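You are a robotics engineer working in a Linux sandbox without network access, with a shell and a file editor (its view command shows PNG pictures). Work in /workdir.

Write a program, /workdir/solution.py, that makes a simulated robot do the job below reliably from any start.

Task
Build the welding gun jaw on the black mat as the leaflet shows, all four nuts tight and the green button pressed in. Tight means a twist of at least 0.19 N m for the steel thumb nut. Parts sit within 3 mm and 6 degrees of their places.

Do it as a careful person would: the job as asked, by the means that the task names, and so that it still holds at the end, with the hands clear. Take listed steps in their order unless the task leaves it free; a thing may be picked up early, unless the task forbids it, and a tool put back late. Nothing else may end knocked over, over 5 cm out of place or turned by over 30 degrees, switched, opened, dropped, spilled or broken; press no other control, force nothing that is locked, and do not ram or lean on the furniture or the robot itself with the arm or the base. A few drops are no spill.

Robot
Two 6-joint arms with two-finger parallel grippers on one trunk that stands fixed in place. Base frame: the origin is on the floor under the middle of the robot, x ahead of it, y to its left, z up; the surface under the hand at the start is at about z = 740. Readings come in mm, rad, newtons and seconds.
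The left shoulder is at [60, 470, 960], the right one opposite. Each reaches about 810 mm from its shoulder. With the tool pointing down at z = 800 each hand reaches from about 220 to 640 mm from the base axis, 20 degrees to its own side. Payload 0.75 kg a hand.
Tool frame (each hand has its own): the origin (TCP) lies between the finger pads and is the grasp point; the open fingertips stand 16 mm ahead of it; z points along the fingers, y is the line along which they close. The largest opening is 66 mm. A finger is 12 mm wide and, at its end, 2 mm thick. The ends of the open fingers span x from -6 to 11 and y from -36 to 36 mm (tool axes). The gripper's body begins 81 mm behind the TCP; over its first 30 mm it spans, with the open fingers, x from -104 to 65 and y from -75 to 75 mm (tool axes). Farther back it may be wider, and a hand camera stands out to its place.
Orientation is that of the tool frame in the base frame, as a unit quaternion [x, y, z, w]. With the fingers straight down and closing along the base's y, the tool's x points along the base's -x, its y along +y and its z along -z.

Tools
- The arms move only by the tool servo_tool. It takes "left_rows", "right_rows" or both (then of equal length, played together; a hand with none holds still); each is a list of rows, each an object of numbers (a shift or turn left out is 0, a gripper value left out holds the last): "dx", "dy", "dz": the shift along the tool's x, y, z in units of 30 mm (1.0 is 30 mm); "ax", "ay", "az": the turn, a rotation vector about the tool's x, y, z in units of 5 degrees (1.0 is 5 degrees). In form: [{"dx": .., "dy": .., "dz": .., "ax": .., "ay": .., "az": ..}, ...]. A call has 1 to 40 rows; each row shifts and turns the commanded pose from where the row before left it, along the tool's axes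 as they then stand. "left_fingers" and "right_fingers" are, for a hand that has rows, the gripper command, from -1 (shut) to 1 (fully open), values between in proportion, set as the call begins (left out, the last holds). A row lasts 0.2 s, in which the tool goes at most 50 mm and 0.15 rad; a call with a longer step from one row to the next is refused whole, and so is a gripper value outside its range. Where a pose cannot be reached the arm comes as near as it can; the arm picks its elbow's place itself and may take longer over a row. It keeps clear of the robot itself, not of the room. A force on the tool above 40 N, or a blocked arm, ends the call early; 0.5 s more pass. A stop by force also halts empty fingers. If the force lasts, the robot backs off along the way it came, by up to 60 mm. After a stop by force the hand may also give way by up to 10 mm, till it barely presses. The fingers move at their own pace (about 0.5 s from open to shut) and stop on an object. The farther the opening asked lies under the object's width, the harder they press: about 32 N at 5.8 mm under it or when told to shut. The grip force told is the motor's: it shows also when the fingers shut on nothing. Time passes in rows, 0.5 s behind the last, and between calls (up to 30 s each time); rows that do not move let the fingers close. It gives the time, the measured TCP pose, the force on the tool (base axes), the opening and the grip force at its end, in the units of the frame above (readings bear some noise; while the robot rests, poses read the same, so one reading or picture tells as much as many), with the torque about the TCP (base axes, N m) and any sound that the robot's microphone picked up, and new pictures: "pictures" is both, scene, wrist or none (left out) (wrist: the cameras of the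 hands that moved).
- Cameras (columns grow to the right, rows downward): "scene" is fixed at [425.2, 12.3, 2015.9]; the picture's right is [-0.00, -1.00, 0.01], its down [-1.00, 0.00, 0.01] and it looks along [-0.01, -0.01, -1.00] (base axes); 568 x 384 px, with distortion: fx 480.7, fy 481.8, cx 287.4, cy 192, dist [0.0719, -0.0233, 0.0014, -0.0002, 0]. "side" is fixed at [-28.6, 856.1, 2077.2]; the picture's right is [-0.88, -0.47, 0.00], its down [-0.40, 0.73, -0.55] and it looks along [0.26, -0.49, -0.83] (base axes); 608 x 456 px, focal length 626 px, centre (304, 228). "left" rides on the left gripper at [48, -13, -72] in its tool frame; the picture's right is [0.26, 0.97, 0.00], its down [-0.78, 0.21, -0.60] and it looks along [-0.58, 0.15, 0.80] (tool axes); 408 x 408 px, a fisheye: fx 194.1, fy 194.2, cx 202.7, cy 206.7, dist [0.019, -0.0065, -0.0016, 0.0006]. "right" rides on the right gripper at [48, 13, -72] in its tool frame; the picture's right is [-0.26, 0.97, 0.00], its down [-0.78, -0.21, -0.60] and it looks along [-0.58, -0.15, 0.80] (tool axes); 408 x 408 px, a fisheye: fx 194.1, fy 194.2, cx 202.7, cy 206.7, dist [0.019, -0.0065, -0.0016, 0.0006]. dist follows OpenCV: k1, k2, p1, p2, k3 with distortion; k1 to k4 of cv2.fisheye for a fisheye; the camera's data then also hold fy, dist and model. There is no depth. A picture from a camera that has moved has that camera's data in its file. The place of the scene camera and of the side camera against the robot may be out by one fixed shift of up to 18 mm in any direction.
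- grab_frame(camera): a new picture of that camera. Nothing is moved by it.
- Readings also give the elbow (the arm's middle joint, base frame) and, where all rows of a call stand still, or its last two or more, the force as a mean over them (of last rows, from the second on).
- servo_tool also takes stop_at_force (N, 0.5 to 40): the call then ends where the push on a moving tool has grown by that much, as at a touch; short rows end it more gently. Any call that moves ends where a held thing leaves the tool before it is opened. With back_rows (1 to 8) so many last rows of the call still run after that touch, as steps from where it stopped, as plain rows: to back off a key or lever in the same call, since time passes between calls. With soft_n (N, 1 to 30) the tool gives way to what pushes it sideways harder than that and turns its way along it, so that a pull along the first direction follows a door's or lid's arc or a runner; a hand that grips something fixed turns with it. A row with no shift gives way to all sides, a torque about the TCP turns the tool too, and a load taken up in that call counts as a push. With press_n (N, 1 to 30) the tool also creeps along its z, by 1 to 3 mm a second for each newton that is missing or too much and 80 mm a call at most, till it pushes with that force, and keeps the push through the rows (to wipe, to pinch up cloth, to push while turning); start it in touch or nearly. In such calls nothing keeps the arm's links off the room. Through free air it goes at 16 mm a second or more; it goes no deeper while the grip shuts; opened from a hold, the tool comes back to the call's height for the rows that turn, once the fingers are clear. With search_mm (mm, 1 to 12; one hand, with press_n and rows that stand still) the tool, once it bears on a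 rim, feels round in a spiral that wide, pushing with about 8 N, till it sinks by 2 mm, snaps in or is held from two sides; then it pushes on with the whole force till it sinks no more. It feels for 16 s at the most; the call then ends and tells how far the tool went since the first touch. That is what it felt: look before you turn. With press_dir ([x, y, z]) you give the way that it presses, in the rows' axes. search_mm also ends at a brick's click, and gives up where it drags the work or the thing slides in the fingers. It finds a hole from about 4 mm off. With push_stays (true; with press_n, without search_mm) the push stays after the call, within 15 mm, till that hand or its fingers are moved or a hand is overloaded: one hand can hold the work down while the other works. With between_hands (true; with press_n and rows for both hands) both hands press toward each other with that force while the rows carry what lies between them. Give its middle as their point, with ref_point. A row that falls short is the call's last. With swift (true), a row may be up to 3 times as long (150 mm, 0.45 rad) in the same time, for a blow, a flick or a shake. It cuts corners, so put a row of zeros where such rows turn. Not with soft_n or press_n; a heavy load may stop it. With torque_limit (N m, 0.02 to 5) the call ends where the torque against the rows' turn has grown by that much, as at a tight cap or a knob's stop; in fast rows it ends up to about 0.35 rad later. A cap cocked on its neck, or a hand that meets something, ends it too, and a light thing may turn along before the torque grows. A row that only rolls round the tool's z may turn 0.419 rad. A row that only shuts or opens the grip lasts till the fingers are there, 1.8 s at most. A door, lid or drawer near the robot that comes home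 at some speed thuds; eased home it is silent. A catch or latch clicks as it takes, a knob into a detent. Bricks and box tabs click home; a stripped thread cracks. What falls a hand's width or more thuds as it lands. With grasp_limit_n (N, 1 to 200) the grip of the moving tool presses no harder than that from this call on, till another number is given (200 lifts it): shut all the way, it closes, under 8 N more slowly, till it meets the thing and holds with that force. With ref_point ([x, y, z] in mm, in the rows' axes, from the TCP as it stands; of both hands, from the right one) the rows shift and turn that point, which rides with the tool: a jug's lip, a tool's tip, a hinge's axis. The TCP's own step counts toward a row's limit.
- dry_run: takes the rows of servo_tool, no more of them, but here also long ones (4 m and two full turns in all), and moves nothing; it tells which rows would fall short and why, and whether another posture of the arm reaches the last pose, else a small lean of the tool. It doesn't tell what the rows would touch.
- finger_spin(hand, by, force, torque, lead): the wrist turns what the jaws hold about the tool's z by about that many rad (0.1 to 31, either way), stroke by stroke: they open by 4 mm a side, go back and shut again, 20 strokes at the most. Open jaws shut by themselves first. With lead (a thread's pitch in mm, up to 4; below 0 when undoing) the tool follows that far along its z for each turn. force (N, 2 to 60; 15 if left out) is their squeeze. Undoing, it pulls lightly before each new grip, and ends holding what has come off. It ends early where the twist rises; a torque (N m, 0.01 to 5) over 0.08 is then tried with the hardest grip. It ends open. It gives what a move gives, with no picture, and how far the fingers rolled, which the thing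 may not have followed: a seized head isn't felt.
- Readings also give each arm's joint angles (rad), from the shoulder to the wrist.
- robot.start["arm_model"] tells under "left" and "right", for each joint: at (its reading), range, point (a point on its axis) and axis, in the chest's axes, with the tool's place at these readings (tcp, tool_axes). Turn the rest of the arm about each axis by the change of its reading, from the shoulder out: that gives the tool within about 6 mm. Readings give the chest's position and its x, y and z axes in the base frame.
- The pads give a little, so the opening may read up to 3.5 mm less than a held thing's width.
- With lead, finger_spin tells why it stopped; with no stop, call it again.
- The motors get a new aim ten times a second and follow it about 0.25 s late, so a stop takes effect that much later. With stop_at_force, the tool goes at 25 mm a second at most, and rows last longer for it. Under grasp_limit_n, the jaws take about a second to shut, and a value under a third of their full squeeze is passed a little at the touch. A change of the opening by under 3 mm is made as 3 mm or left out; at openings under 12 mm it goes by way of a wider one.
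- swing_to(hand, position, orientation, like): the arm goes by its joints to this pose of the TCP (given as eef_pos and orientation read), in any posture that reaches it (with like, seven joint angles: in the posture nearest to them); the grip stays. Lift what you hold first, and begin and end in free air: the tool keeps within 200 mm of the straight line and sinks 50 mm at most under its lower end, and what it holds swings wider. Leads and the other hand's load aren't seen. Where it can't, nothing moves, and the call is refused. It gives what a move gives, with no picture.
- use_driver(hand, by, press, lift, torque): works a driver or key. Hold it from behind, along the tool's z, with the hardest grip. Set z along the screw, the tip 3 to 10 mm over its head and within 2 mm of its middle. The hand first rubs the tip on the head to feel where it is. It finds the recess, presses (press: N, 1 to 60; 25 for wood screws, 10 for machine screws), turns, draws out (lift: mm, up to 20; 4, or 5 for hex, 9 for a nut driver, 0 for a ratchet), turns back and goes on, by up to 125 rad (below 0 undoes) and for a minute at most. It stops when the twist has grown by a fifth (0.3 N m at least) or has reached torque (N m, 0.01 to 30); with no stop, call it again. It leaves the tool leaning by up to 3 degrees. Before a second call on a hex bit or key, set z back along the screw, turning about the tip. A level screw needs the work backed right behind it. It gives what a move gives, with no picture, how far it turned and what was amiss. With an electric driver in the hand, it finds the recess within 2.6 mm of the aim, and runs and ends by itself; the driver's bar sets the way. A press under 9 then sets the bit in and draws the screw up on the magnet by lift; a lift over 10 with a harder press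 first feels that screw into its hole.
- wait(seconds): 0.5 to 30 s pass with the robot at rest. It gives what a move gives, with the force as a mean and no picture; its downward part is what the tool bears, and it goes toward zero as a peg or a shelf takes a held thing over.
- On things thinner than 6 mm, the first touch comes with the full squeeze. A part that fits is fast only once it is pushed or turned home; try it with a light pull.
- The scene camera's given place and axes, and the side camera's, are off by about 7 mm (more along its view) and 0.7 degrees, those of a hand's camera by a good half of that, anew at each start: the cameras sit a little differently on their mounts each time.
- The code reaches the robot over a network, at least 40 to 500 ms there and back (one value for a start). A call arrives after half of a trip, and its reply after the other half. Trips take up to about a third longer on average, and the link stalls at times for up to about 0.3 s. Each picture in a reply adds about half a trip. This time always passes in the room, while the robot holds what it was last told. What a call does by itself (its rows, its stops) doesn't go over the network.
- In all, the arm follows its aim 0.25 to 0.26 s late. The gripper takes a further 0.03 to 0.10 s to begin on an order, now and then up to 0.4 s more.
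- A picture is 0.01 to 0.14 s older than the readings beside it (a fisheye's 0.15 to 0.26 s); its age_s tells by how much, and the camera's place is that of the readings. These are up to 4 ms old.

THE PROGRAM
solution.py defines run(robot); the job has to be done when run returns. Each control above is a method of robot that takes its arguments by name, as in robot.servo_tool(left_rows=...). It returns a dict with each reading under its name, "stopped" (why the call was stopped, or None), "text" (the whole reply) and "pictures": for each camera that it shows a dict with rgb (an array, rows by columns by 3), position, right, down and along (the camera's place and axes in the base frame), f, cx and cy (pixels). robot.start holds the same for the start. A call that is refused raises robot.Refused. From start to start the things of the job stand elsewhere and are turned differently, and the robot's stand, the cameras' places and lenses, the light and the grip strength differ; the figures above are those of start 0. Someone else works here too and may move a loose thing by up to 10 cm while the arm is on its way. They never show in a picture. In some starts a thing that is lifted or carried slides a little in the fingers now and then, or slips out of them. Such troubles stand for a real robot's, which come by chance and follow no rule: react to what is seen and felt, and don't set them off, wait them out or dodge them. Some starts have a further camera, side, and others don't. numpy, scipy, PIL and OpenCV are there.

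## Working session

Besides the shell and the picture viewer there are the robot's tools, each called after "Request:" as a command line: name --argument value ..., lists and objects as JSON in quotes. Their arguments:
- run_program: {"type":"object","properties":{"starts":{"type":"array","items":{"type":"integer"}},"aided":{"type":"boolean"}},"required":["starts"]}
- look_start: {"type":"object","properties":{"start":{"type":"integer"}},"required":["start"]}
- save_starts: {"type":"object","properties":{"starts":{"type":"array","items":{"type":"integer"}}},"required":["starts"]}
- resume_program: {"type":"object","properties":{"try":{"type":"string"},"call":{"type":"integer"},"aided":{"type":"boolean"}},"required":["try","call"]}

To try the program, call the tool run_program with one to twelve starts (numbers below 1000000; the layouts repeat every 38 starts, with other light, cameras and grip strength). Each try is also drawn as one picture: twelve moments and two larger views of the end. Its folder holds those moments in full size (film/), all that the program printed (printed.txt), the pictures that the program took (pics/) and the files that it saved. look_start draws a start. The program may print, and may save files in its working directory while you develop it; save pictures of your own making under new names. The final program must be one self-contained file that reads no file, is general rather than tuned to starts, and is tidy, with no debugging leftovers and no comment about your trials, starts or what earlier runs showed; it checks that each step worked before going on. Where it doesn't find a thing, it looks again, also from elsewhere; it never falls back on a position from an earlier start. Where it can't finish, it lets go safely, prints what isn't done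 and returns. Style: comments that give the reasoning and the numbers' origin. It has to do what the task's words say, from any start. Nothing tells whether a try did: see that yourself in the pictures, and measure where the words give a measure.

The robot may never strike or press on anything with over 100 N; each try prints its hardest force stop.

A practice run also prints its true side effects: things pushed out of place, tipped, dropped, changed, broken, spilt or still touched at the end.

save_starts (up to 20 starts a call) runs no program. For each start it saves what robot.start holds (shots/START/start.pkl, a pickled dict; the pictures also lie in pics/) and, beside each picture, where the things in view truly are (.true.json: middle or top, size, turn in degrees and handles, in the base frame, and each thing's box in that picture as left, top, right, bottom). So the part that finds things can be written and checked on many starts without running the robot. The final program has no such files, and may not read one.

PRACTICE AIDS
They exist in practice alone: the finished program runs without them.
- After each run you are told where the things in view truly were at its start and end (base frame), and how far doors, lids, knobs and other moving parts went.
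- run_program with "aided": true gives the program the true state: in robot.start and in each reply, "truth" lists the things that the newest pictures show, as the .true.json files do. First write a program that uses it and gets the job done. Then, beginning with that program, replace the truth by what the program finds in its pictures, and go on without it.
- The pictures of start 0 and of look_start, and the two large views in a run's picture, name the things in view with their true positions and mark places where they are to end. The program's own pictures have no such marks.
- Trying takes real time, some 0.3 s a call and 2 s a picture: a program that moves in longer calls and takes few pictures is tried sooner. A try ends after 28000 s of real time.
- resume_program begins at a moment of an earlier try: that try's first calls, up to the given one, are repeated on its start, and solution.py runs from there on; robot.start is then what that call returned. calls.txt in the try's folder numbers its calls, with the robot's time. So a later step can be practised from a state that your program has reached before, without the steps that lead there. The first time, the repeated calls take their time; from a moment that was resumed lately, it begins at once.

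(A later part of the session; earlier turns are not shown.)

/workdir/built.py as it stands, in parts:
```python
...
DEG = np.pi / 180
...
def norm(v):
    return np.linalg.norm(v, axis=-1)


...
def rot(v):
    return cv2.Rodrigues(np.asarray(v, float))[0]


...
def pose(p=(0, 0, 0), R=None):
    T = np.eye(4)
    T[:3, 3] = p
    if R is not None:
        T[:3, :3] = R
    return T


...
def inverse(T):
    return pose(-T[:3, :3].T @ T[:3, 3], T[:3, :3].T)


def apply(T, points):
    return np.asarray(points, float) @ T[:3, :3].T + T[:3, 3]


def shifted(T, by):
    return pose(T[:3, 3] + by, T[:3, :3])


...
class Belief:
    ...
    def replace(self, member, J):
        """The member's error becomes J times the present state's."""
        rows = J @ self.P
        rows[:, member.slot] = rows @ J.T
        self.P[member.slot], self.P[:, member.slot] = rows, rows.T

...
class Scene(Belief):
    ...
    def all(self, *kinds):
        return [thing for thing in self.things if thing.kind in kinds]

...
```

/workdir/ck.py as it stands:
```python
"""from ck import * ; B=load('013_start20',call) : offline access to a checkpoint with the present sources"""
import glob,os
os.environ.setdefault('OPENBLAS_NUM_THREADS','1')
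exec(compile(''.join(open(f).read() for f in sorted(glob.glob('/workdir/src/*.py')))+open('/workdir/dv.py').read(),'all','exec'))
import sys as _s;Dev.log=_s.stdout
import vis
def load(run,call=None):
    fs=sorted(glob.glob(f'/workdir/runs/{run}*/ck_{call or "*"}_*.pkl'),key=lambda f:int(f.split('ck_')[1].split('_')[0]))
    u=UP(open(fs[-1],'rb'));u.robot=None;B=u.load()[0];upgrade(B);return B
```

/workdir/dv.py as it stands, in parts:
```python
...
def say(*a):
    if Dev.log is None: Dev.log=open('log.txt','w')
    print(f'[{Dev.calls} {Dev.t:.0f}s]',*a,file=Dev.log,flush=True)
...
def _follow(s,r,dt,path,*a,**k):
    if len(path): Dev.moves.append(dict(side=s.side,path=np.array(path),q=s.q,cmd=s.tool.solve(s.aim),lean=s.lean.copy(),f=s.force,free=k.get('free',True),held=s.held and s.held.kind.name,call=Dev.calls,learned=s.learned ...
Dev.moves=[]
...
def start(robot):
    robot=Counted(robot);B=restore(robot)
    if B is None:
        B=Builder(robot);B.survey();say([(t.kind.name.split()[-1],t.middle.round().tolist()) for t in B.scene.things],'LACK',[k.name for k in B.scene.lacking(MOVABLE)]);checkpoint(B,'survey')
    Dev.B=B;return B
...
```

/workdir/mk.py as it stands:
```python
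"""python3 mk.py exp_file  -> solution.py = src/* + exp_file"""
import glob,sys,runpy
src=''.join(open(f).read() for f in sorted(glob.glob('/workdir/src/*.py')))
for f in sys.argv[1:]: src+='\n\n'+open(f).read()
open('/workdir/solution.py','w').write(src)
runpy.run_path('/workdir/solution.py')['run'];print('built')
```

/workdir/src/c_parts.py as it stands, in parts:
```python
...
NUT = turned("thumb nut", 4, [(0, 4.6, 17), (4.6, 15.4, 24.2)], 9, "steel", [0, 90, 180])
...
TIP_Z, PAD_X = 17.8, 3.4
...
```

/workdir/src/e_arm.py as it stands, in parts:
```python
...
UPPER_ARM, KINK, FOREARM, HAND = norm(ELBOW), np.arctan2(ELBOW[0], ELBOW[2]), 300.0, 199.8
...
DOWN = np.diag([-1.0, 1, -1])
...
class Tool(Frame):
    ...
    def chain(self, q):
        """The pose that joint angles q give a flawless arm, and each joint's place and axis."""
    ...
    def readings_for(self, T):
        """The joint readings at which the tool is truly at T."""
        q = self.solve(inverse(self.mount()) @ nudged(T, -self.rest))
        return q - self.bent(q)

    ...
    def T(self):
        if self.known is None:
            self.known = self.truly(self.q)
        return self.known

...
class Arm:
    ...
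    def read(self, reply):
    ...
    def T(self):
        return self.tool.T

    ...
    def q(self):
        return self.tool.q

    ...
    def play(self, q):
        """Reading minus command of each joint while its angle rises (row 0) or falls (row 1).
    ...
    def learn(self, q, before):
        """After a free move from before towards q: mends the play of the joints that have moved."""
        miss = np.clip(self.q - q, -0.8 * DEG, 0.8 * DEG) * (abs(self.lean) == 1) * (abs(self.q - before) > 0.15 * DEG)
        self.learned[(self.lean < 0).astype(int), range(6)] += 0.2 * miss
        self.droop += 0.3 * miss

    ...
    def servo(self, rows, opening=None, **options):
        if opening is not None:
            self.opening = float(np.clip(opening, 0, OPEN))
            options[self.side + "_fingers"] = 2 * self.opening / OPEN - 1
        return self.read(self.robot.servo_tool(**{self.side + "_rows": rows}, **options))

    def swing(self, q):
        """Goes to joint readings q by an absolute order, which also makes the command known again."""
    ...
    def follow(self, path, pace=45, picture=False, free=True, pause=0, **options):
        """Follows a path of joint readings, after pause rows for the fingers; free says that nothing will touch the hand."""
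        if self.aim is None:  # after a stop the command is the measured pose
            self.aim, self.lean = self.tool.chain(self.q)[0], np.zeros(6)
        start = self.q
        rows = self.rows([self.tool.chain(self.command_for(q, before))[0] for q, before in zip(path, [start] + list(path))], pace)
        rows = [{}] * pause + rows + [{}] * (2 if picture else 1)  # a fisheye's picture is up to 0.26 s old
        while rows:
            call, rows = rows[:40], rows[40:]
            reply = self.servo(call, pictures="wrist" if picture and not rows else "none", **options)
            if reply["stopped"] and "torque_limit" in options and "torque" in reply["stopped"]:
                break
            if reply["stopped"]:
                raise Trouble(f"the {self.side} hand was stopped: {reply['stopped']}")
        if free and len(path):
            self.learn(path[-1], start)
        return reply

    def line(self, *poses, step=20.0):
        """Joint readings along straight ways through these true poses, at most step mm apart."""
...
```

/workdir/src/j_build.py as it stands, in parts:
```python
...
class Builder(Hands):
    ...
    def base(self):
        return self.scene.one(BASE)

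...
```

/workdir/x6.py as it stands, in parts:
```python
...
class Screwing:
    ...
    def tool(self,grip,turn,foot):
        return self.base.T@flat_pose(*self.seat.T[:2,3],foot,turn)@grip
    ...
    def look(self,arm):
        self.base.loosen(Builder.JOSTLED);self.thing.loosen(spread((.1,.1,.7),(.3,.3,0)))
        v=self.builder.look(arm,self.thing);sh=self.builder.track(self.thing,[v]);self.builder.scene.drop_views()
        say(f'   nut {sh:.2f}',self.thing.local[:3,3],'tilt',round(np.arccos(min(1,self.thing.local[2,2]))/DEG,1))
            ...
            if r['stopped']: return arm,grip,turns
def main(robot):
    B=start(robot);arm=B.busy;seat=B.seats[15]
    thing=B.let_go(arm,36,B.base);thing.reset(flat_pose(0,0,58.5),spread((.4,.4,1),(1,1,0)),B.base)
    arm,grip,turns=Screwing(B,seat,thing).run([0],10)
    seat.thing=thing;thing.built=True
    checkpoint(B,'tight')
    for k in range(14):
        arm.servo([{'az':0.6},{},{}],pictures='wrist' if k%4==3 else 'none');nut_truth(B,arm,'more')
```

```bash
cd /workdir && cut -c1-230 runs/025_start1/log.txt | grep -v '    o[0-9]' | head -90
```

```text
[312 0s] restored /workdir/runs/023_start1/ck_312_938.0.pkl 0.0040000000000000036
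[313 940s] stroke left 0 322.5
[314 946s]    nut 0.96 [-0.19 -0.04 59.69] tilt 0.2
[317 959s]    nut 0.99 [-0.14 -0.09 59.74] tilt 0.3
[317 959s]     TRUE back [ 3.   0.5 66.3] [405.0, 71.0, 809.0] yaw -62.0 tilt 0
[317 959s]       tool [-1.15  0.29 80.52] q6 -160 F [ 4.44 -4.91 -0.96] M [0.09, 0.08, -0.02] w 36.4 0.2 base [404.48  73.92] -90.3
[317 959s]    miss [ 0.81 -0.11 -0.97 -0.14 -0.02  0.29]
[319 973s]     TRUE fwd [ 3.   1.5 65.3] [406.0, 71.0, 808.0] yaw -18.0 tilt 0
[319 973s]       tool [-1.79 -1.74 78.75] q6 162 F [ 2.7 -4.  -0.7] M [0.0, 0.07, 0.03] w 23.5 25.4 base [404.48  73.92] -90.3
[321 984s]    nut 0.99 [-0.11 -0.07 58.78] tilt 0.4
[321 984s]     TRUE back [ 2.9  1.5 65.3] [406.0, 71.0, 808.0] yaw -18.0 tilt 0
[321 984s]       tool [-0.72 -0.77 80.18] q6 -160 F [ 5.73 -5.54 -1.35] M [0.07, 0.11, 0.01] w 36.5 0.1 base [404.54  73.87] -90.2
[321 984s]    miss [-0.26 -0.54 -0.23 -0.08  0.17  0.21]
[323 996s]     TRUE fwd [ 2.9  0.5 64.3] [405.0, 71.0, 807.0] yaw 18.0 tilt 0
[323 996s]       tool [-1.33 -0.89 79.55] q6 162 F [ 5.9 -6.4  0.5] M [0.07, 0.16, 0.03] w 23.5 25.1 base [404.54  73.87] -90.2
[325 1007s]    nut 0.97 [-0.1   0.01 57.83] tilt 0.3
[325 1007s]     TRUE back [ 2.5  0.8 64.3] [405.0, 71.0, 807.0] yaw 18.0 tilt 0
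[325 1007s]       tool [-0.28 -1.5  80.4 ] q6 -160 F [ 5.2  -5.35 -1.32] M [0.08, 0.1, -0.04] w 35.5 0.0 base [404.21  73.46] -90.1
[325 1007s]    miss [-0.98 -0.98  0.94 -0.13  0.23 -0.25]
[327 1019s]     TRUE fwd [ 2.5  0.8 63.3] [405.0, 71.0, 806.0] yaw 56.0 tilt 0
[327 1019s]       tool [-1.57 -0.88 79.52] q6 162 F [ 4.6 -3.2 -0.2] M [0.08, 0.16, 0.04] w 23.9 24.9 base [404.21  73.46] -90.1
[329 1030s]    nut 1.00 [-0.09  0.07 56.82] tilt 0.2
[329 1030s]     TRUE back [ 2.6  1.3 63.3] [405.0, 71.0, 806.0] yaw 56.0 tilt 0
[329 1030s]       tool [ 0.14 -0.8  79.32] q6 -160 F [ 5.13 -5.12 -1.51] M [0.15, 0.07, -0.05] w 35.9 0.1 base [403.66  73.57] -89.8
[329 1030s]    miss [-0.28 -1.39  0.82 -0.18  0.08 -0.31]
[331 1041s]     TRUE fwd [ 2.6  0.3 62.3] [404.0, 71.0, 805.0] yaw 95.0 tilt 0
[331 1041s]       tool [-0.79 -1.13 77.95] q6 161 F [ 7.5 -8.4  0.4] M [0.11, 0.12, 0.01] w 23.9 24.9 base [403.66  73.57] -89.8
[333 1053s]    nut 0.99 [-0.14  0.07 55.63] tilt 0.3
[333 1053s]     TRUE back [ 2.4  1.  62.3] [404.0, 71.0, 805.0] yaw 95.0 tilt 0
[333 1053s]       tool [-0.05 -0.69 79.22] q6 -161 F [ 4.01 -4.46 -1.56] M [0.01, 0.02, -0.02] w 35.9 0.1 base [402.98  73.35] -89.6
[333 1053s]    miss [-0.16 -1.21  1.72 -0.18  0.01 -0.22]
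[335 1066s]     TRUE fwd [ 3.4  1.  61.3] [404.0, 70.0, 804.0] yaw 135.0 tilt 0
[335 1066s]       tool [-1.35 -0.93 78.14] q6 161 F [  8.6 -10.1   1. ] M [0.17, 0.01, 0.01] w 23.3 25.1 base [402.98  73.35] -89.6
[337 1077s]    nut 0.96 [-0.18  0.11 54.5 ] tilt 0.4
[337 1077s]     TRUE back [ 2.9  1.6 61.3] [404.0, 70.0, 804.0] yaw 135.0 tilt 0
[337 1077s]       tool [-0.13 -0.89 78.81] q6 -161 F [ 3.71 -4.29 -1.73] M [0.05, -0.01, -0.03] w 36.2 0.1 base [402.38  72.82] -89.3
[337 1077s]    miss [-0.35 -1.13  2.5  -0.2  -0.05 -0.18]
[339 1091s]     TRUE fwd [ 2.9  0.6 60.3] [403.0, 70.0, 803.0] yaw 170.0 tilt 0
[339 1091s]       tool [-1.26 -1.19 78.13] q6 161 F [ 6.2 -6.3 -0.1] M [0.14, 0.08, 0.01] w 23.6 25.1 base [402.38  72.82] -89.3
[341 1103s]    nut 0.93 [-0.19  0.2  53.33] tilt 0.3
[341 1103s]     TRUE back [ 2.7  1.4 60.3] [403.0, 70.0, 803.0] yaw 170.0 tilt 0
[341 1103s]       tool [-0.12  0.13 78.35] q6 -162 F [ 2.71 -2.78 -1.65] M [-0.01, 0.01, -0.03] w 35.6 0.1 base [401.5   72.65] -89.0
[341 1103s]    miss [ 0.67 -1.12  3.17 -0.22 -0.04  0.  ]
[343 1116s]     TRUE fwd [ 2.7  1.4 59.3] [403.0, 70.0, 802.0] yaw -90.0 tilt 0
[343 1116s]       tool [-2.06 -0.41 78.32] q6 160 F [ 4.5 -3.1  0.3] M [0.05, 0.05, 0.11] w 24.0 24.6 base [401.5   72.65] -89.0
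[345 1128s]    nut 0.91 [-0.34  0.33 52.31] tilt 0.3
[345 1128s]     TRUE back [ 2.5  1.8 59.3] [403.0, 70.0, 802.0] yaw -90.0 tilt 0
[345 1128s]       tool [-0.05 -1.53 76.94] q6 -162 F [ 5.22 -5.86 -1.66] M [0.08, 0.07, -0.03] w 36.0 0.0 base [401.17  72.45] -88.8
[345 1128s]    miss [-0.98 -1.22  2.93 -0.16 -0.16 -0.35]
[346 1133s]    REPLY servo_tool stopped in row 19 (left hand): the held thing left the tool; the commanded pose is now the measured one stopped in row 19 (left hand): the held thing left the tool; the commanded pose is now the mea
[346 1133s] Traceback (most recent call last):
  File "solution.py", line 2411, in run
    try: main(robot)
         ~~~~^^^^^^^
  File "solution.py", line 2476, in main
    arm,grip,turns=Screwing(B,seat,thing).run([0],10)
                   ~~~~~~~~~~~~~~~~~~~~~~~~~~^^^^^^^^
  File "solution.py", line 2469, in run
    r=arm.follow([arm.tool.readings_for(self.tool(grip,t,foot-press*min(1,i/3)+(t-turns[0])/2/np.pi*self.PITCH)) for i,t in enumerate(turns)],opening=0,pause=4,free=False,torque_limit=limit)
  File "solution.py", line 2384, in g
    t=time.process_time();r=f(self,*a,**k)
                            ~^^^^^^^^^^^^^
  File "solution.py", line 1013, in follow
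    raise Trouble(f"the {self.side} hand was stopped: {reply['stopped']}")
<run_path>.Trouble: the left hand was stopped: stopped in row 19 (left hand): the held thing left the tool; the commanded pose is now the measured one

[346 1133s] CHECKPOINT fail
```

```bash
cd /workdir && python3 - <<'E'
s=open('x6.py').read()
s=s[:s.index('def main')]
s+='''def main(robot):
    B=start(robot);arm=B.busy;arm.aim=None
    def show(tag):
        r=arm.reply;y=[t['yaw'] for t in r.get('truth') or [] if 'nut' in t['name'] and t['centre'][2]>780]
        say(tag,y,'q6',round(arm.q[5]/DEG,1),'z',round(arm.T[2,3]-742.3,1),'F',arm.force,'M',r['left_wrist_torque'],'w',arm.width,r['left_grip_force'])
    arm.servo([{'dz':0.25},{},{}],pictures='wrist');show('down')
    arm.servo([{}]*4,opening=0);show('shut')
    arm.servo([{'az':4.4}]*10+[{}]*2,pictures='wrist');show('220')
    for k in range(24):
        arm.servo([{'az':0.8},{}],pictures='wrist' if k%2 else 'none');show('+4')
'''
open('x7.py','w').write(s)
E
python3 mk.py dv.py x7.py
```

```text
built
```

Request:
resume_program --try "025_start1" --call 341 --aided true

```text
start 1: the program ran to its end; ended at 1135 s after 27 calls; force stops 0; side effects: none; picture: runs/026_start1/film.png
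truly, at the start (base frame, mm): brown insulating strip middle [294.0, -340.0, 755.0], turned -86.0 degrees; white insulating sleeve middle [248.0, 92.0, 755.0], turned -121.0 degrees; white thrust washer middle [530.0, 337.0, 769.0], turned -90.0 degrees; brown insulating washer middle [530.0, 187.0, 768.0], turned -90.0 degrees; brown insulating strip middle [352.0, -336.0, 755.0], turned -86.0 degrees; white insulating sleeve middle [362.0, 170.0, 773.0], turned 4.0 degrees; white thrust washer middle [530.0, 262.0, 769.0], turned -90.0 degrees; brown insulating washer middle [475.0, 187.0, 768.0], turned -90.0 degrees; straight copper arm middle [293.0, -88.0, 749.0], turned -85.0 degrees; brass pivot bush middle [602.0, 365.0, 755.0], turned 129.0 degrees; hooked copper arm middle [280.0, 257.0, 749.0], turned -90.0 degrees; small air cylinder middle [416.0, -351.0, 754.0], turned -103.0 degrees; steel link pin middle [584.0, -32.0, 751.0], turned 41.0 degrees; black spacer middle [222.0, 237.0, 749.0], turned 93.0 degrees; blue handle plate middle [604.0, -393.0, 760.0], turned -52.0 degrees; green trigger button middle [614.0, 205.0, 749.0], turned 109.0 degrees
truly, at the end (base frame, mm): brown insulating washer middle [401.0, -25.0, 792.0], turned -131.0 degrees; brown insulating strip middle [398.0, 23.0, 754.0], turned 94.0 degrees; brown insulating washer middle [394.0, 69.0, 791.0], turned -115.0 degrees; straight copper arm middle [409.0, -58.0, 766.0], turned -87.0 degrees; hooked copper arm middle [477.0, -84.0, 766.0], turned -86.0 degrees; small air cylinder middle [498.0, 20.0, 765.0], turned -86.0 degrees; steel link pin middle [502.0, -44.0, 769.0], turned 15.0 degrees; blue handle plate middle [450.0, 11.0, 801.0], turned -86.0 degrees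; green trigger button middle [614.0, 205.0, 749.0], turned 109.0 degrees; steel thumb nut middle [395.0, 69.0, 802.0], turned -74.0 degrees; steel thumb nut middle [549.0, 405.0, 748.0], turned 35.0 degrees; steel thumb nut middle [316.0, 351.0, 748.0], turned 67.0 degrees; steel thumb nut middle [407.0, 455.0, 748.0], turned -79.0 degrees; blue stud plate middle [450.0, 11.0, 775.0], turned -86.0 degrees; grey parts board middle [455.0, 262.0, 754.0], turned -90.0 degrees; leaflet middle [746.0, -17.0, 873.0], turned -91.0 degrees
```

```bash
cd /workdir && cut -c1-230 runs/026_start1/log.txt | grep -v '    o[0-9]' | head -90
```

```text
[346 0s] restored /workdir/runs/025_start1/ck_346_1133.4.pkl 1.8130000000000002
[347 1104s] down [170.0] q6 -161.8 z 78.3 F [ 3.93 -3.76 -0.03] M [0.12, 0.1, -0.04] w 35.6 0.1
[348 1106s] shut [170.0] q6 -161.8 z 78.0 F [ 5.01 -4.7   1.69] M [0.13, 0.16, 0.01] w 23.8 24.8
[349 1109s] 220 [-50.0] q6 57.4 z 77.4 F [-0.79  5.38 -4.16] M [0.04, 0.12, 0.07] w 23.6 25.0
[350 1110s] +4 [-54.0] q6 61.6 z 77.4 F [-1.5  5.5 -2.5] M [-0.08, -0.07, 0.08] w 23.6 24.8
[351 1111s] +4 [-58.0] q6 65.6 z 77.4 F [-3.5  6.6  0.2] M [0.05, -0.03, 0.14] w 23.6 24.9
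[352 1112s] +4 [-62.0] q6 69.6 z 77.4 F [-2.1  5.9 -1.9] M [0.11, 0.04, 0.09] w 23.6 24.4
[353 1113s] +4 [-66.0] q6 73.6 z 78.0 F [-1.2  5.2 -1.7] M [0.11, 0.02, 0.06] w 23.6 24.3
[354 1114s] +4 [-69.0] q6 77.2 z 78.0 F [ 1.   1.3 -0.8] M [0.2, 0.18, 0.17] w 23.6 24.9
[355 1115s] +4 [-73.0] q6 81.3 z 78.0 F [-0.2  3.4  0.8] M [0.05, -0.04, 0.15] w 23.6 24.7
[356 1116s] +4 [-76.0] q6 85.6 z 76.9 F [ 2.4  0.7 -0.1] M [0.17, 0.07, 0.1] w 23.5 24.9
[357 1117s] +4 [-76.0] q6 89.7 z 76.9 F [2.7 1.6 0.2] M [0.22, 0.15, 0.11] w 23.2 25.2
[358 1118s] +4 [-76.0] q6 93.6 z 76.9 F [ 4.1 -0.9  0.4] M [0.18, 0.13, 0.11] w 22.8 25.3
[359 1119s] +4 [-77.0] q6 97.2 z 78.0 F [ 4.7 -0.7  0. ] M [0.17, 0.0, 0.14] w 22.8 24.5
[360 1120s] +4 [-79.0] q6 101.2 z 77.4 F [ 6.7 -3.1  0. ] M [0.17, 0.08, 0.14] w 22.8 24.8
[361 1122s] +4 [-79.0] q6 105.5 z 77.4 F [ 3.6  0.8 -7.2] M [-0.02, -0.11, 0.1] w 22.3 24.9
[362 1123s] +4 [-79.0] q6 110.2 z 78.0 F [ 4.4  1.2 -3.3] M [0.01, -0.21, 0.04] w 21.4 24.9
[363 1124s] +4 [-78.0] q6 113.7 z 78.0 F [ 5.6 -1.1 -6.7] M [0.07, 0.03, 0.07] w 20.5 24.7
[364 1125s] +4 [-78.0] q6 117.8 z 78.0 F [ 8.8 -3.3 -3. ] M [0.17, -0.06, 0.04] w 19.7 24.8
[365 1126s]    REPLY servo_tool stopped in row 2 (left hand): the held thing left the tool; the commanded pose is now the measured one stopped in row 2 (left hand): the held thing left the tool; the commanded pose is now the measu
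[365 1126s] +4 [-75.0] q6 122.0 z 78.6 F [ 2.5 -1.5  2.4] M [0.07, 0.0, 0.03] w 0.0 19.2
[366 1128s] +4 [-75.0] q6 125.6 z 78.6 F [-0.4  0.5  1.3] M [-0.12, -0.09, 0.0] w 0.0 19.6
[367 1129s] +4 [-75.0] q6 129.4 z 78.6 F [ 2.  -2.   1.1] M [0.11, 0.07, -0.01] w 0.0 19.7
[368 1130s] +4 [-75.0] q6 133.6 z 78.6 F [ 3.8 -2.2  1.9] M [0.13, 0.03, 0.03] w 0.0 19.4
[369 1131s] +4 [-75.0] q6 137.8 z 78.0 F [ 2.2 -2.6  1.3] M [0.07, 0.08, 0.04] w 0.0 19.6
[370 1132s] +4 [-74.0] q6 141.6 z 78.6 F [-1.6  2.6 -0.9] M [-0.16, -0.09, 0.03] w 0.0 20.2
[371 1133s] +4 [-74.0] q6 145.7 z 78.6 F [ 2.8 -2.8  1.5] M [0.08, 0.06, -0.03] w 0.0 19.5
[372 1134s] +4 [-74.0] q6 149.6 z 78.0 F [ 2.6 -1.8 -0.3] M [0.09, 0.06, 0.0] w 0.0 19.8
[373 1135s] +4 [-74.0] q6 153.4 z 79.6 F [-1.9  3.7 -0.9] M [-0.12, -0.08, 0.02] w 0.0 19.2
```

```bash
cd /workdir && python3 - <<'E'
s=open('x6.py').read()
s=s[:s.index('def main')]
s+='''def main(robot):
    B=start(robot);arm=B.busy;arm.aim=None;seat=B.seats[15]
    thing=min(B.scene.all(NUT),key=lambda t:norm(t.middle-B.base.middle));S=Screwing(B,seat,thing)
    def show(tag):
        r=arm.reply;y=[t['yaw'] for t in r.get('truth') or [] if 'nut' in t['name'] and t['centre'][2]>780]
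        say(tag,y,'q6',round(arm.q[5]/DEG,1),'nut in tool',apply(inverse(arm.T)@thing.T,Z*10),'F',arm.force,'M',r['left_wrist_torque'],'w',arm.width,r['left_grip_force'])
    arm.servo([{}]*3,opening=40)
    for x,depth in ((3.4,9),(3.4,5),(1.5,9)):
        grip=pose(Z*10,rot(Y*np.arctan(x/210))@DOWN)@pose((-x,0,depth-TIP_Z))
        turn=np.pi/2
        T=lambda t,up=0:S.tool(grip,t,51+up)
        say('wrist',apply(inverse(B.base.T),T(turn)[:3,3]-HAND*T(turn)[:3,2]))
        arm.follow(arm.line(shifted(arm.T,Z*20),T(turn,20),T(turn,8)),12,opening=40,picture=True,pause=3);S.look(arm)
        arm.follow(arm.line(T(turn)),6,picture=True);S.look(arm);show('at')
        arm.servo([{}]*4,opening=0);show('shut')
        try:
            for k in range(10):
                turn-=5*DEG;arm.follow([arm.tool.readings_for(T(turn))],free=False,picture=k%3==0);show('  +5')
        except Trouble as e: say(e)
    arm.follow(arm.line(shifted(arm.T,Z*20),T(np.pi/2,20),T(np.pi/2,8)),12,opening=40,picture=True,pause=3);S.look(arm)
    arm.follow(arm.line(T(np.pi/2)),6,picture=True);S.look(arm);show('at')
    r=arm.read(arm.robot.finger_spin(hand=arm.side,by=3,torque=0.3,force=40));say(r['text'])
    arm.servo([{}]*2,pictures='wrist');show('spun')
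'''
open('x7.py','w').write(s)
E
python3 mk.py dv.py x7.py
```

```text
built
```

Request:
resume_program --try "025_start1" --call 346 --aided true

```text
start 1: the program ran to its end; ended at 1247 s after 46 calls; force stops 0; side effects: none; picture: runs/027_start1/film.png
truly, at the start (base frame, mm): brown insulating strip middle [294.0, -340.0, 755.0], turned -86.0 degrees; white insulating sleeve middle [248.0, 92.0, 755.0], turned -121.0 degrees; white thrust washer middle [530.0, 337.0, 769.0], turned -90.0 degrees; brown insulating washer middle [530.0, 187.0, 768.0], turned -90.0 degrees; brown insulating strip middle [352.0, -336.0, 755.0], turned -86.0 degrees; white insulating sleeve middle [362.0, 170.0, 773.0], turned 4.0 degrees; white thrust washer middle [530.0, 262.0, 769.0], turned -90.0 degrees; brown insulating washer middle [475.0, 187.0, 768.0], turned -90.0 degrees; straight copper arm middle [293.0, -88.0, 749.0], turned -85.0 degrees; brass pivot bush middle [602.0, 365.0, 755.0], turned 129.0 degrees; hooked copper arm middle [280.0, 257.0, 749.0], turned -90.0 degrees; small air cylinder middle [416.0, -351.0, 754.0], turned -103.0 degrees; steel link pin middle [584.0, -32.0, 751.0], turned 41.0 degrees; black spacer middle [222.0, 237.0, 749.0], turned 93.0 degrees; blue handle plate middle [604.0, -393.0, 760.0], turned -52.0 degrees; green trigger button middle [614.0, 205.0, 749.0], turned 109.0 degrees
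truly, at the end (base frame, mm): brown insulating washer middle [407.0, -28.0, 791.0], turned -135.0 degrees; brown insulating strip middle [408.0, 20.0, 754.0], turned 90.0 degrees; brown insulating washer middle [408.0, 67.0, 791.0], turned -121.0 degrees; straight copper arm middle [412.0, -62.0, 766.0], turned -92.0 degrees; hooked copper arm middle [479.0, -92.0, 766.0], turned -90.0 degrees; small air cylinder middle [508.0, 9.0, 765.0], turned -90.0 degrees; blue handle plate middle [459.0, 4.0, 801.0], turned -90.0 degrees; green trigger button middle [614.0, 205.0, 749.0], turned 109.0 degrees; steel thumb nut middle [408.0, 66.0, 802.0], turned -123.0 degrees; steel thumb nut middle [549.0, 405.0, 748.0], turned 35.0 degrees; steel thumb nut middle [316.0, 351.0, 748.0], turned 67.0 degrees; steel thumb nut middle [407.0, 455.0, 748.0], turned -79.0 degrees; blue stud plate middle [459.0, 4.0, 775.0], turned -91.0 degrees; grey parts board middle [455.0, 262.0, 754.0], turned -90.0 degrees; leaflet middle [746.0, -17.0, 873.0], turned -91.0 degrees; grey strip rest middle [322.0, -338.0, 746.0], turned -86.0 degrees
```

```bash
cd /workdir && cut -c1-230 runs/027_start1/log.txt | grep -v '    o[0-9]\|^right\|^chest' | head -90
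```

```text
[346 0s] restored /workdir/runs/025_start1/ck_346_1133.4.pkl 0.0030000000000000027
[347 1135s] wrist [ -0.     6.78 269.52]
[348 1139s]    nut 0.90 [-0.31  0.34 52.87] tilt 0.4
[349 1141s]    nut 0.94 [-0.33  0.3  52.6 ] tilt 0.5
[349 1141s] at [-91.0] q6 -47.9 nut in tool [ 4.63  0.68 14.33] F [-1.38  1.15  1.5 ] M [-0.05, -0.02, -0.03] w 40.0 0.1
[350 1143s] shut [-91.0] q6 -47.9 nut in tool [ 4.5  -0.06 14.33] F [-3.17  3.12  2.56] M [0.03, 0.01, 0.06] w 23.9 25.0
[351 1144s]   +5 [-91.0] q6 -43.4 nut in tool [ 4.96  0.06 13.63] F [-7.38  9.55  4.11] M [0.0, 0.03, 0.07] w 23.9 25.5
[352 1145s]   +5 [-91.0] q6 -38.1 nut in tool [ 5.88 -0.12 13.93] F [-7.7  9.4  2.9] M [-0.1, -0.04, 0.02] w 23.8 25.8
[353 1146s]   +5 [-91.0] q6 -33.4 nut in tool [ 5.93 -0.15 13.41] F [-3.3  4.8  0.3] M [0.16, 0.05, 0.03] w 23.4 24.6
[354 1148s]   +5 [-92.0] q6 -29.0 nut in tool [ 6.98 -0.13 13.71] F [-4.3   6.84  2.52] M [-0.06, -0.04, 0.18] w 23.3 25.1
[355 1149s]   +5 [-93.0] q6 -24.5 nut in tool [ 7.17 -0.13 12.92] F [ 4.8 -3.1  4.4] M [0.11, -0.01, 0.28] w 23.5 25.1
[356 1150s]   +5 [-95.0] q6 -19.6 nut in tool [ 7.7  -0.52 13.67] F [ 4.2 -3.2 -0.1] M [-0.09, -0.16, 0.27] w 23.6 25.0
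[357 1151s]   +5 [-97.0] q6 -14.7 nut in tool [ 7.34 -0.17 12.88] F [ 3.97 -3.71  1.03] M [-0.1, -0.15, 0.3] w 23.8 25.0
[358 1152s]   +5 [-98.0] q6 -9.6 nut in tool [ 8.23  0.03 13.38] F [ 4.1 -5.6 -0.2] M [0.06, 0.03, 0.24] w 23.8 24.5
[359 1153s]   +5 [-98.0] q6 -4.6 nut in tool [ 8.98 -0.29 13.19] F [ 3.7 -3.3  0.2] M [-0.23, -0.13, 0.19] w 23.2 25.3
[360 1154s]   +5 [-98.0] q6 0.2 nut in tool [ 9.4  -0.37 13.19] F [ 5.39 -6.77  1.9 ] M [-0.07, -0.03, 0.24] w 23.2 25.6
[360 1154s] wrist [ -0.     6.84 273.52]
[362 1164s]    nut 0.90 [-0.36  0.29 52.6 ] tilt 0.6
[363 1166s]    nut 0.92 [-0.36  0.26 52.57] tilt 0.5
[363 1166s] at [-98.0] q6 -47.9 nut in tool [ 4.72  0.65 13.59] F [ 1.13 -1.48  1.7 ] M [0.1, 0.07, 0.03] w 40.1 0.0
[364 1168s] shut [-98.0] q6 -47.9 nut in tool [ 4.38 -0.46 13.08] F [-0.25  0.48  6.18] M [0.21, 0.01, 0.07] w 23.6 24.5
[365 1169s]   +5 [-99.0] q6 -43.2 nut in tool [ 4.48 -0.04 12.78] F [-4.83  5.96  2.94] M [-0.13, 0.03, 0.12] w 23.9 25.3
[366 1170s]   +5 [-99.0] q6 -38.6 nut in tool [ 4.93  0.18 13.29] F [-5.   6.2  1.8] M [-0.19, -0.09, 0.14] w 23.9 25.1
[367 1171s]   +5 [-99.0] q6 -33.6 nut in tool [ 5.77 -0.38 13.08] F [-5.   7.   0.9] M [-0.12, -0.08, 0.09] w 23.8 24.8
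[368 1172s]   +5 [-99.0] q6 -28.2 nut in tool [ 4.93 -0.19 11.99] F [ 1.29 -0.26  6.04] M [-0.12, -0.08, -0.03] w 23.5 24.8
[369 1174s]   +5 [-99.0] q6 -24.2 nut in tool [ 4.36 -0.93 11.95] F [0.6 1.5 6.5] M [-0.13, -0.16, 0.19] w 23.4 25.0
[370 1174s]   +5 [-99.0] q6 -19.5 nut in tool [ 3.98  0.14 12.48] F [-0.2  0.1  6.6] M [0.12, 0.1, 0.26] w 23.6 25.1
[371 1176s]   +5 [-99.0] q6 -14.0 nut in tool [ 3.72  0.09 11.93] F [-1.55  1.88  4.12] M [0.07, -0.04, 0.13] w 23.9 25.1
[372 1177s]   +5 [-99.0] q6 -9.3 nut in tool [ 3.89 -0.57 12.04] F [-6.4  7.  -0.1] M [-0.14, -0.07, 0.14] w 24.0 24.9
[373 1178s]   +5 [-99.0] q6 -4.0 nut in tool [ 3.39 -0.84 12.03] F [ 5.2 -7.3 -2.9] M [0.05, 0.09, 0.1] w 23.9 25.4
[374 1179s]   +5 [-99.0] q6 1.1 nut in tool [ 3.68 -0.68 12.77] F [ 5.51 -6.15 -4.66] M [0.04, 0.11, 0.02] w 23.6 25.2
[374 1179s] wrist [ -0.     2.99 269.58]
[375 1188s]    nut 0.97 [-0.4   0.21 52.49] tilt 0.8
[376 1189s]    nut 0.94 [-0.41  0.17 52.42] tilt 0.7
[376 1189s] at [-99.0] q6 -48.6 nut in tool [2.46 0.33 8.21] F [ 0.92 -0.77  1.79] M [0.05, 0.12, -0.02] w 39.6 0.1
[377 1191s] shut [-99.0] q6 -48.6 nut in tool [2.46 0.33 8.21] F [ 1.73 -1.07  5.3 ] M [0.09, 0.0, 0.05] w 23.5 25.0
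[378 1192s]   +5 [-99.0] q6 -44.2 nut in tool [ 2.36 -0.45  7.62] F [ 5.04 -5.17 -1.81] M [0.0, 0.03, 0.21] w 23.8 25.2
[379 1194s]   +5 [-99.0] q6 -38.9 nut in tool [ 2.3 -0.1  8.3] F [ 5.3 -4.7 -7.5] M [0.05, 0.06, 0.17] w 24.0 24.9
[380 1195s]   +5 [-99.0] q6 -33.8 nut in tool [ 1.72 -0.64  7.55] F [-5.7  6.6  1.2] M [-0.11, -0.1, 0.14] w 23.8 24.6
[381 1196s]   +5 [-99.0] q6 -28.4 nut in tool [ 3.   -0.41  7.91] F [-6.89  9.17  2.8 ] M [-0.1, -0.01, -0.02] w 23.5 24.8
[382 1197s]   +5 [-99.0] q6 -23.9 nut in tool [ 2.93 -0.62  8.61] F [ 6.9 -7.4 -4.5] M [0.08, 0.06, 0.16] w 23.4 24.9
[383 1198s]   +5 [-99.0] q6 -19.6 nut in tool [ 2.53 -0.4   8.01] F [ 4.5 -4.8 -6.9] M [0.01, 0.05, 0.28] w 23.5 24.3
[384 1199s]   +5 [-100.0] q6 -14.2 nut in tool [ 2.25 -0.86  7.8 ] F [-4.86  6.84  0.97] M [-0.07, -0.06, 0.23] w 23.8 25.3
[385 1200s]   +5 [-100.0] q6 -9.3 nut in tool [ 2.9 -0.9  8. ] F [ 1.6 -1.7  2.5] M [0.0, -0.02, 0.17] w 24.0 25.0
[386 1201s]   +5 [-100.0] q6 -4.2 nut in tool [ 2.69 -0.1   7.97] F [-1.5  1.5  7.6] M [-0.04, 0.02, 0.13] w 23.9 24.8
[387 1203s]   +5 [-100.0] q6 1.3 nut in tool [ 2.29 -0.33  8.52] F [-3.15  3.28  0.97] M [-0.11, -0.05, 0.06] w 23.6 24.6
[389 1212s]    nut 0.94 [-0.41  0.14 52.48] tilt 0.8
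[390 1214s]    nut 0.92 [-0.42  0.06 52.56] tilt 0.9
[390 1214s] at [-100.0] q6 -48.4 nut in tool [1.52 0.11 6.28] F [-0.48  1.13  1.65] M [0.09, 0.16, 0.01] w 39.6 0.0
[391 1246s]    REPLY finger_spin the grip shut on nothing fingers rolled: 2.251 | strokes: 3 | stopped: the grip shut on nothing
[391 1246s] time: 1245.5
left_eef_pos: [410.1, 84.9, 811.2]
left_orientation: [0.764, 0.645, -0.025, -0.007]
left_force: [0.0, 1.9, -1.0]
left_mean force: [-0.64, 0.91, 0.43]
left_wrist_torque: [0.0, 0.06, -0.03]
left_width: 0.0
left_grip_force: 19.9
left_joint angles: [0.813, 0.766, 0.0, 1.232, 0.054, 1.161, -0.948]
left_elbow: [232.0, 287.7, 1135.1]
fingers rolled: 2.251
strokes: 3
stopped: the grip shut on nothing
[392 1246s] spun [-123.0] q6 54.3 nut in tool [-19.93  -5.6    4.52] F [-0.68  0.99  0.41] M [0.0, 0.05, -0.01] w 0.0 20.2
```

```bash
cd /workdir && python3 - <<'E'
s=open('x6.py').read()
s=s[:s.index('def main')]
s+='''def main(robot):
    B=start(robot);arm=B.busy;arm.aim=None;seat=B.seats[15]
    thing=min(B.scene.all(NUT),key=lambda t:norm(t.middle-B.base.middle));S=Screwing(B,seat,thing)
    def show(tag):
        if not arm.reply.get('pictures'): arm.servo([{}],pictures='wrist')
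        r=arm.reply;y={t['name'][-5:]:t['yaw'] for t in r.get('truth') or [] if ('nut' in t['name'] or 'handle' in t['name']) and t['centre'][2]>780}
        say(tag,y,'q6',round(arm.q[5]/DEG,1),'nut in tool',apply(inverse(arm.T)@thing.T,Z*10),'F',arm.force,'M',r['left_wrist_torque'],'w',arm.width,r['left_grip_force'],B.base.T[:2,3])
    arm.servo([{}]*3,opening=40)
    x,depth=3.4,8
    grip=pose(Z*10,rot(-Y*np.arctan(x/210))@DOWN)@pose((-x,0,depth-TIP_Z))
    T=lambda t,up=0:S.tool(grip,t,51+up)
    turn=np.pi/2
    arm.follow(arm.line(shifted(arm.T,Z*20),T(turn,20),T(turn,8)),12,opening=40,picture=True,pause=3);S.look(arm)
    for pace,limit,by in ((15,.2,60),(15,.3,60),(15,.3,60),(42,.3,60),(42,.4,60),(42,.6,90),(42,.6,90),(42,.6,90),(15,.2,60)):
        arm.follow(arm.line(T(turn)),42,picture=True,opening=36,pause=3);S.look(arm)
        if (arm.T-T(turn))[2,3]>1.5: arm.follow(arm.line(T(turn)),6,picture=True);S.look(arm)
        show('at')
        try:
            arm.follow([arm.tool.readings_for(T(turn-k*pace/300)) for k in np.arange(1,by*DEG/(pace/300)+1)],free=False,picture=True,opening=0,pause=4,torque_limit=limit);show(f'  {pace} {limit} {by}')
        except Trouble as e: say(e)
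'''
open('x7.py','w').write(s)
E
python3 mk.py dv.py x7.py
```

```text
built
```

Request:
resume_program --try "025_start1" --call 346 --aided true

```text
start 1: the program ran to its end; ended at 1148 s after 6 calls; force stops 0; side effects: gun nut0 is still touched; picture: runs/028_start1/film.png
truly, at the start (base frame, mm): brown insulating strip middle [294.0, -340.0, 755.0], turned -86.0 degrees; white insulating sleeve middle [248.0, 92.0, 755.0], turned -121.0 degrees; white thrust washer middle [530.0, 337.0, 769.0], turned -90.0 degrees; brown insulating washer middle [530.0, 187.0, 768.0], turned -90.0 degrees; brown insulating strip middle [352.0, -336.0, 755.0], turned -86.0 degrees; white insulating sleeve middle [362.0, 170.0, 773.0], turned 4.0 degrees; white thrust washer middle [530.0, 262.0, 769.0], turned -90.0 degrees; brown insulating washer middle [475.0, 187.0, 768.0], turned -90.0 degrees; straight copper arm middle [293.0, -88.0, 749.0], turned -85.0 degrees; brass pivot bush middle [602.0, 365.0, 755.0], turned 129.0 degrees; hooked copper arm middle [280.0, 257.0, 749.0], turned -90.0 degrees; small air cylinder middle [416.0, -351.0, 754.0], turned -103.0 degrees; steel link pin middle [584.0, -32.0, 751.0], turned 41.0 degrees; black spacer middle [222.0, 237.0, 749.0], turned 93.0 degrees; blue handle plate middle [604.0, -393.0, 760.0], turned -52.0 degrees; green trigger button middle [614.0, 205.0, 749.0], turned 109.0 degrees
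truly, at the end (base frame, mm): brown insulating washer middle [405.0, -25.0, 792.0], turned -135.0 degrees; brown insulating strip middle [406.0, 24.0, 754.0], turned 90.0 degrees; brown insulating washer middle [404.0, 70.0, 791.0], turned -119.0 degrees; straight copper arm middle [411.0, -57.0, 766.0], turned -91.0 degrees; hooked copper arm middle [477.0, -88.0, 766.0], turned -89.0 degrees; small air cylinder middle [506.0, 14.0, 765.0], turned -90.0 degrees; blue handle plate middle [456.0, 9.0, 801.0], turned -90.0 degrees; green trigger button middle [614.0, 205.0, 749.0], turned 109.0 degrees; steel thumb nut middle [405.0, 70.0, 802.0], turned -92.0 degrees; steel thumb nut middle [549.0, 405.0, 748.0], turned 35.0 degrees; steel thumb nut middle [316.0, 351.0, 748.0], turned 67.0 degrees; steel thumb nut middle [407.0, 455.0, 748.0], turned -79.0 degrees; blue stud plate middle [456.0, 8.0, 775.0], turned -90.0 degrees; grey parts board middle [455.0, 262.0, 754.0], turned -90.0 degrees; leaflet middle [746.0, -17.0, 873.0], turned -91.0 degrees; grey strip rest middle [322.0, -338.0, 746.0], turned -86.0 degrees
y", line 823, in solve
    x, y, z = np.moveaxis(T[..., :3, 3] - HAND * T[..., :3, 2] - self.shoulder, -1, 0)
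                          ~^^^^^^^^^^^^
TypeError: 'NoneType' object is not subscriptable
```

```bash
cd /workdir && cut -c1-330 runs/028_start1/log.txt | grep -v '    o[0-9]\|^right\|^chest' | head -12; sed -i 's/if len(path): Dev.moves/if len(path) and s.aim is not None: Dev.moves/' dv.py; python3 mk.py dv.py x7.py
```

```text
[346 0s] restored /workdir/runs/025_start1/ck_346_1133.4.pkl 0.0030000000000000027
[348 1140s]    nut 0.94 [-0.26  0.38 52.7 ] tilt 0.4
[349 1142s]    nut 0.85 [-0.29  0.32 52.6 ] tilt 0.5
[350 1143s]    nut 0.93 [-0.27  0.28 52.59] tilt 0.8
[351 1144s] at {'plate': -90.0, 'b nut': -91.0} q6 -49.1 nut in tool [ 4.4   1.07 13.74] F [-1.69  2.16  1.29] M [0.12, 0.08, 0.01] w 36.0 0.1 [402.98  73.48]
[352 1148s]    REPLY servo_tool stopped in row 13 (left hand): the torque grew by the amount asked; the commanded pose is now the measured one stopped in row 13 (left hand): the torque grew by the amount asked; the commanded pose is now the measured one
[352 1148s] Traceback (most recent call last):
  File "solution.py", line 2411, in run
    try: main(robot)
         ~~~~^^^^^^^
  File "solution.py", line 2491, in main
    arm.follow([arm.tool.readings_for(T(turn-k*pace/300)) for k in np.arange(1,by*DEG/(pace/300)+1)],free=False,picture=True,opening=0,pause=4,torque_limit=limit);show(f'  {pace} {limit} {by}')
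built
```

```bash
cd /workdir && python3 - <<'E'
p='src/e_arm.py';s=open(p).read()
s=s.replace('''        """After a free move from before towards q: mends the play of the joints that have moved."""
        miss = np.clip(self.q - q, -0.8 * DEG, 0.8 * DEG) * (abs(self.lean) == 1) * (abs(self.q - before) > 0.15 * DEG)
''','''        """After a free move from before towards q: mends the play of the joints that have moved, or should have."""
        miss = np.clip(self.q - q, -0.8 * DEG, 0.8 * DEG) * (abs(self.lean) == 1) * (np.maximum(abs(self.q - before), abs(q - before)) > 0.15 * DEG)
''')
open(p,'w').write(s)
E
cat > t29.py <<'E'
from ck import *
for r,c in (('022',300),('023',312),('025',346)):
    B=load(r,c);a=B.arms[0];print(a.learned/DEG,a.droop/DEG,a.play(a.q)/DEG,a.lean)
for run in ('025','027','028'):
  M=pickle.load(open(glob.glob(f'runs/{run}*/moves.pkl')[0],'rb'))
  for m in M[:9]: print(m['call'],'q-cmd',(m['q']-m['cmd'])/DEG,'miss',(m['q']-m['path'][-1])/DEG,m['lean'])
E
python3 t29.py
```

```text
[[-0.06  0.04  0.24  0.07 -0.09  0.25]
 [-0.06 -0.11  0.17 -0.11 -0.07  0.06]] [0. 0. 0. 0. 0. 0.] [[-0.18  0.26  0.14 -0.06 -0.21  0.05]
 [ 0.12  2.88  0.97  0.02  0.18  0.26]] [-0.7 -1.  -1.   1.   1.  -1. ]
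[[-0.05  0.12  0.19  0.09 -0.07  0.14]
 [-0.06 -0.11  0.12 -0.09 -0.1   0.1 ]] [ 0.01  0.12 -0.14  0.07 -0.01 -0.1 ] [[-0.16  0.46 -0.05  0.03 -0.19 -0.17]
 [ 0.12  2.77  0.77  0.11  0.15  0.2 ]] [-0.54  1.   -0.09 -1.   -1.    1.  ]
[[-0.05  0.11  0.21  0.09 -0.07  0.14]
 [-0.06 -0.11  0.12 -0.07 -0.12  0.1 ]] [ 0.01 -0.02  0.02  0.02 -0.04  0.01] [[-0.16  0.31  0.12 -0.02 -0.23 -0.04]
 [ 0.12  2.62  0.93  0.08  0.08  0.31]] [ 0.93 -1.    1.   -0.01 -1.    1.  ]
314 q-cmd [ 0.13  0.32  0.23  0.22 -0.14 -0.02] miss [ 0.02 -0.01  0.14  0.26 -0.3   0.05] [-1.    1.    1.    0.96 -1.    1.  ]
315 q-cmd [-0.03  0.28  0.09  0.11  0.16  0.43] miss [-0.04 -0.05 -0.08  0.07  0.16  0.12] [-0.22  1.    1.   -1.   -1.   -1.  ]
317 q-cmd [ 0.06  2.61  0.25  0.03 -0.18  0.04] miss [-0.06 -0.    0.12 -0.05 -0.27 -0.27] [-1. -1.  1. -1. -1. -1.]
319 q-cmd [-0.14  2.38  0.32  0.13  0.   -0.5 ] miss [ 0.02 -0.24  0.2   0.14 -0.08 -0.46] [ 1.  -1.   1.   0.8 -1.   1. ]
321 q-cmd [ 0.12  2.52  0.3   0.01 -0.07  0.12] miss [-0.01 -0.1   0.18 -0.07 -0.15 -0.2 ] [-1. -1.  1. -1. -1. -1.]
323 q-cmd [-0.17  2.24  0.22  0.12  0.13 -0.33] miss [-0.01 -0.38  0.09  0.15  0.04 -0.29] [ 1.   -1.    1.    0.97 -1.    1.  ]
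325 q-cmd [ 0.    2.43  0.28 -0.17  0.05  0.4 ] miss [-0.12 -0.19  0.15 -0.25 -0.03  0.09] [-1. -1.  1. -1. -1. -1.]
327 q-cmd [-0.11  2.05  0.33  0.1   0.15 -0.37] miss [ 0.05 -0.56  0.2   0.12  0.07 -0.32] [ 1.   -1.    1.    0.96 -1.    1.  ]
329 q-cmd [ 0.06  2.45  0.38 -0.06 -0.12  0.34] miss [-0.06 -0.17  0.25 -0.13 -0.2   0.03] [-1. -1.  1. -1. -1. -1.]
348 q-cmd [-0.11 -1.19  0.09 -0.13 -0.02 -0.01] miss [ 0.02 -1.49 -0.03 -0.12 -0.11  0.03] [ 0.82  1.    1.    0.74 -1.    1.  ]
349 q-cmd [-0.01 -0.99  0.18 -0.04  0.1   0.12] miss [ 0.16 -0.9   0.07 -0.01  0.07  0.14] [ 1.  1.  1.  1. -1.  1.]
351 q-cmd [ 0.34 -1.2   0.97  0.02  0.25 -0.37] miss [ 0.17 -0.71  0.02  0.02  0.22 -0.41] [-1.    1.   -1.    0.54 -0.8   1.  ]
352 q-cmd [ 0.39 -1.18  0.86  0.05  0.25 -0.02] miss [ 0.22 -0.69 -0.09  0.07  0.18 -0.07] [-1.  1. -1.  1. -1.  1.]
353 q-cmd [ 0.38 -1.15  0.9   0.05  0.11 -0.25] miss [ 0.21 -0.66 -0.04  0.06  0.04 -0.3 ] [-1.    1.   -1.    0.85 -1.    1.  ]
354 q-cmd [ 0.32 -1.05  0.64  0.31 -0.07 -0.76] miss [ 0.15 -0.55 -0.3   0.34  0.1  -0.8 ] [-1.    1.   -1.    1.    0.52  1.  ]
355 q-cmd [ 0.37 -0.99 -0.1   0.22 -0.3  -1.2 ] miss [ 0.2  -0.5  -0.24  0.15 -0.12 -1.25] [-1.    1.    1.   -1.    0.63  1.  ]
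356 q-cmd [ 0.43 -1.16  0.06  0.14 -0.62 -1.18] miss [ 0.26 -0.67 -0.08  0.07 -0.38 -1.23] [-1.  1.  1. -1.  1.  1.]
357 q-cmd [ 0.38 -1.08  0.08  0.05 -0.69 -1.22] miss [ 0.21 -0.59 -0.06 -0.02 -0.44 -1.27] [-1.    1.    1.   -0.68  1.    1.  ]
348 q-cmd [-0.   -1.31  0.27 -0.15 -0.14  0.17] miss [ 0.14 -1.62  0.14 -0.13 -0.22  0.14] [ 0.82  1.    1.    1.   -1.    0.6 ]
349 q-cmd [-0.1  -1.14  0.16  0.07  0.5   0.1 ] miss [ 0.07 -1.04 -0.04  0.15  0.52  0.14] [ 1.  1.  1.  1. -1.  1.]
350 q-cmd [ 0.13 -1.09  0.18  0.22  0.51  0.01] miss [-0.01 -0.59 -0.02  0.14  0.28 -0.02] [-1.  1.  1. -1. -1.  1.]
```

```bash
cd /workdir && python3 - <<'E'
p='src/e_arm.py';s=open(p).read()
s=s.replace('''        if self.aim is None:  # after a stop the command is the measured pose
            self.aim, self.lean = self.tool.chain(self.q)[0], np.zeros(6)
''','''        if self.aim is None:  # after a stop the command is unknown by as much as the joints' play
            self.lean = np.zeros(6)
            self.swing(self.q)
''')
open(p,'w').write(s)
E
python3 mk.py dv.py x7.py
```

```text
built
```

Request:
resume_program --try "025_start1" --call 346 --aided true

```text
start 1: the program ran to its end; ended at 1253 s after 31 calls; force stops 0; side effects: gun nut0 is still touched; picture: runs/029_start1/film.png
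truly, at the start (base frame, mm): brown insulating strip middle [294.0, -340.0, 755.0], turned -86.0 degrees; white insulating sleeve middle [248.0, 92.0, 755.0], turned -121.0 degrees; white thrust washer middle [530.0, 337.0, 769.0], turned -90.0 degrees; brown insulating washer middle [530.0, 187.0, 768.0], turned -90.0 degrees; brown insulating strip middle [352.0, -336.0, 755.0], turned -86.0 degrees; white insulating sleeve middle [362.0, 170.0, 773.0], turned 4.0 degrees; white thrust washer middle [530.0, 262.0, 769.0], turned -90.0 degrees; brown insulating washer middle [475.0, 187.0, 768.0], turned -90.0 degrees; straight copper arm middle [293.0, -88.0, 749.0], turned -85.0 degrees; brass pivot bush middle [602.0, 365.0, 755.0], turned 129.0 degrees; hooked copper arm middle [280.0, 257.0, 749.0], turned -90.0 degrees; small air cylinder middle [416.0, -351.0, 754.0], turned -103.0 degrees; steel link pin middle [584.0, -32.0, 751.0], turned 41.0 degrees; black spacer middle [222.0, 237.0, 749.0], turned 93.0 degrees; blue handle plate middle [604.0, -393.0, 760.0], turned -52.0 degrees; green trigger button middle [614.0, 205.0, 749.0], turned 109.0 degrees
truly, at the end (base frame, mm): brown insulating washer middle [406.0, -28.0, 792.0], turned -135.0 degrees; brown insulating strip middle [406.0, 21.0, 754.0], turned 90.0 degrees; brown insulating washer middle [405.0, 68.0, 791.0], turned -120.0 degrees; straight copper arm middle [411.0, -61.0, 766.0], turned -92.0 degrees; hooked copper arm middle [478.0, -91.0, 766.0], turned -90.0 degrees; small air cylinder middle [506.0, 11.0, 765.0], turned -90.0 degrees; blue handle plate middle [457.0, 5.0, 801.0], turned -90.0 degrees; green trigger button middle [614.0, 205.0, 749.0], turned 109.0 degrees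; steel thumb nut middle [406.0, 67.0, 802.0], turned -100.0 degrees; steel thumb nut middle [549.0, 405.0, 748.0], turned 35.0 degrees; steel thumb nut middle [316.0, 351.0, 748.0], turned 67.0 degrees; steel thumb nut middle [407.0, 455.0, 748.0], turned -79.0 degrees; blue stud plate middle [457.0, 6.0, 775.0], turned -90.0 degrees; grey parts board middle [455.0, 262.0, 754.0], turned -90.0 degrees; leaflet middle [746.0, -17.0, 873.0], turned -91.0 degrees; grey strip rest middle [322.0, -338.0, 746.0], turned -86.0 degrees
```

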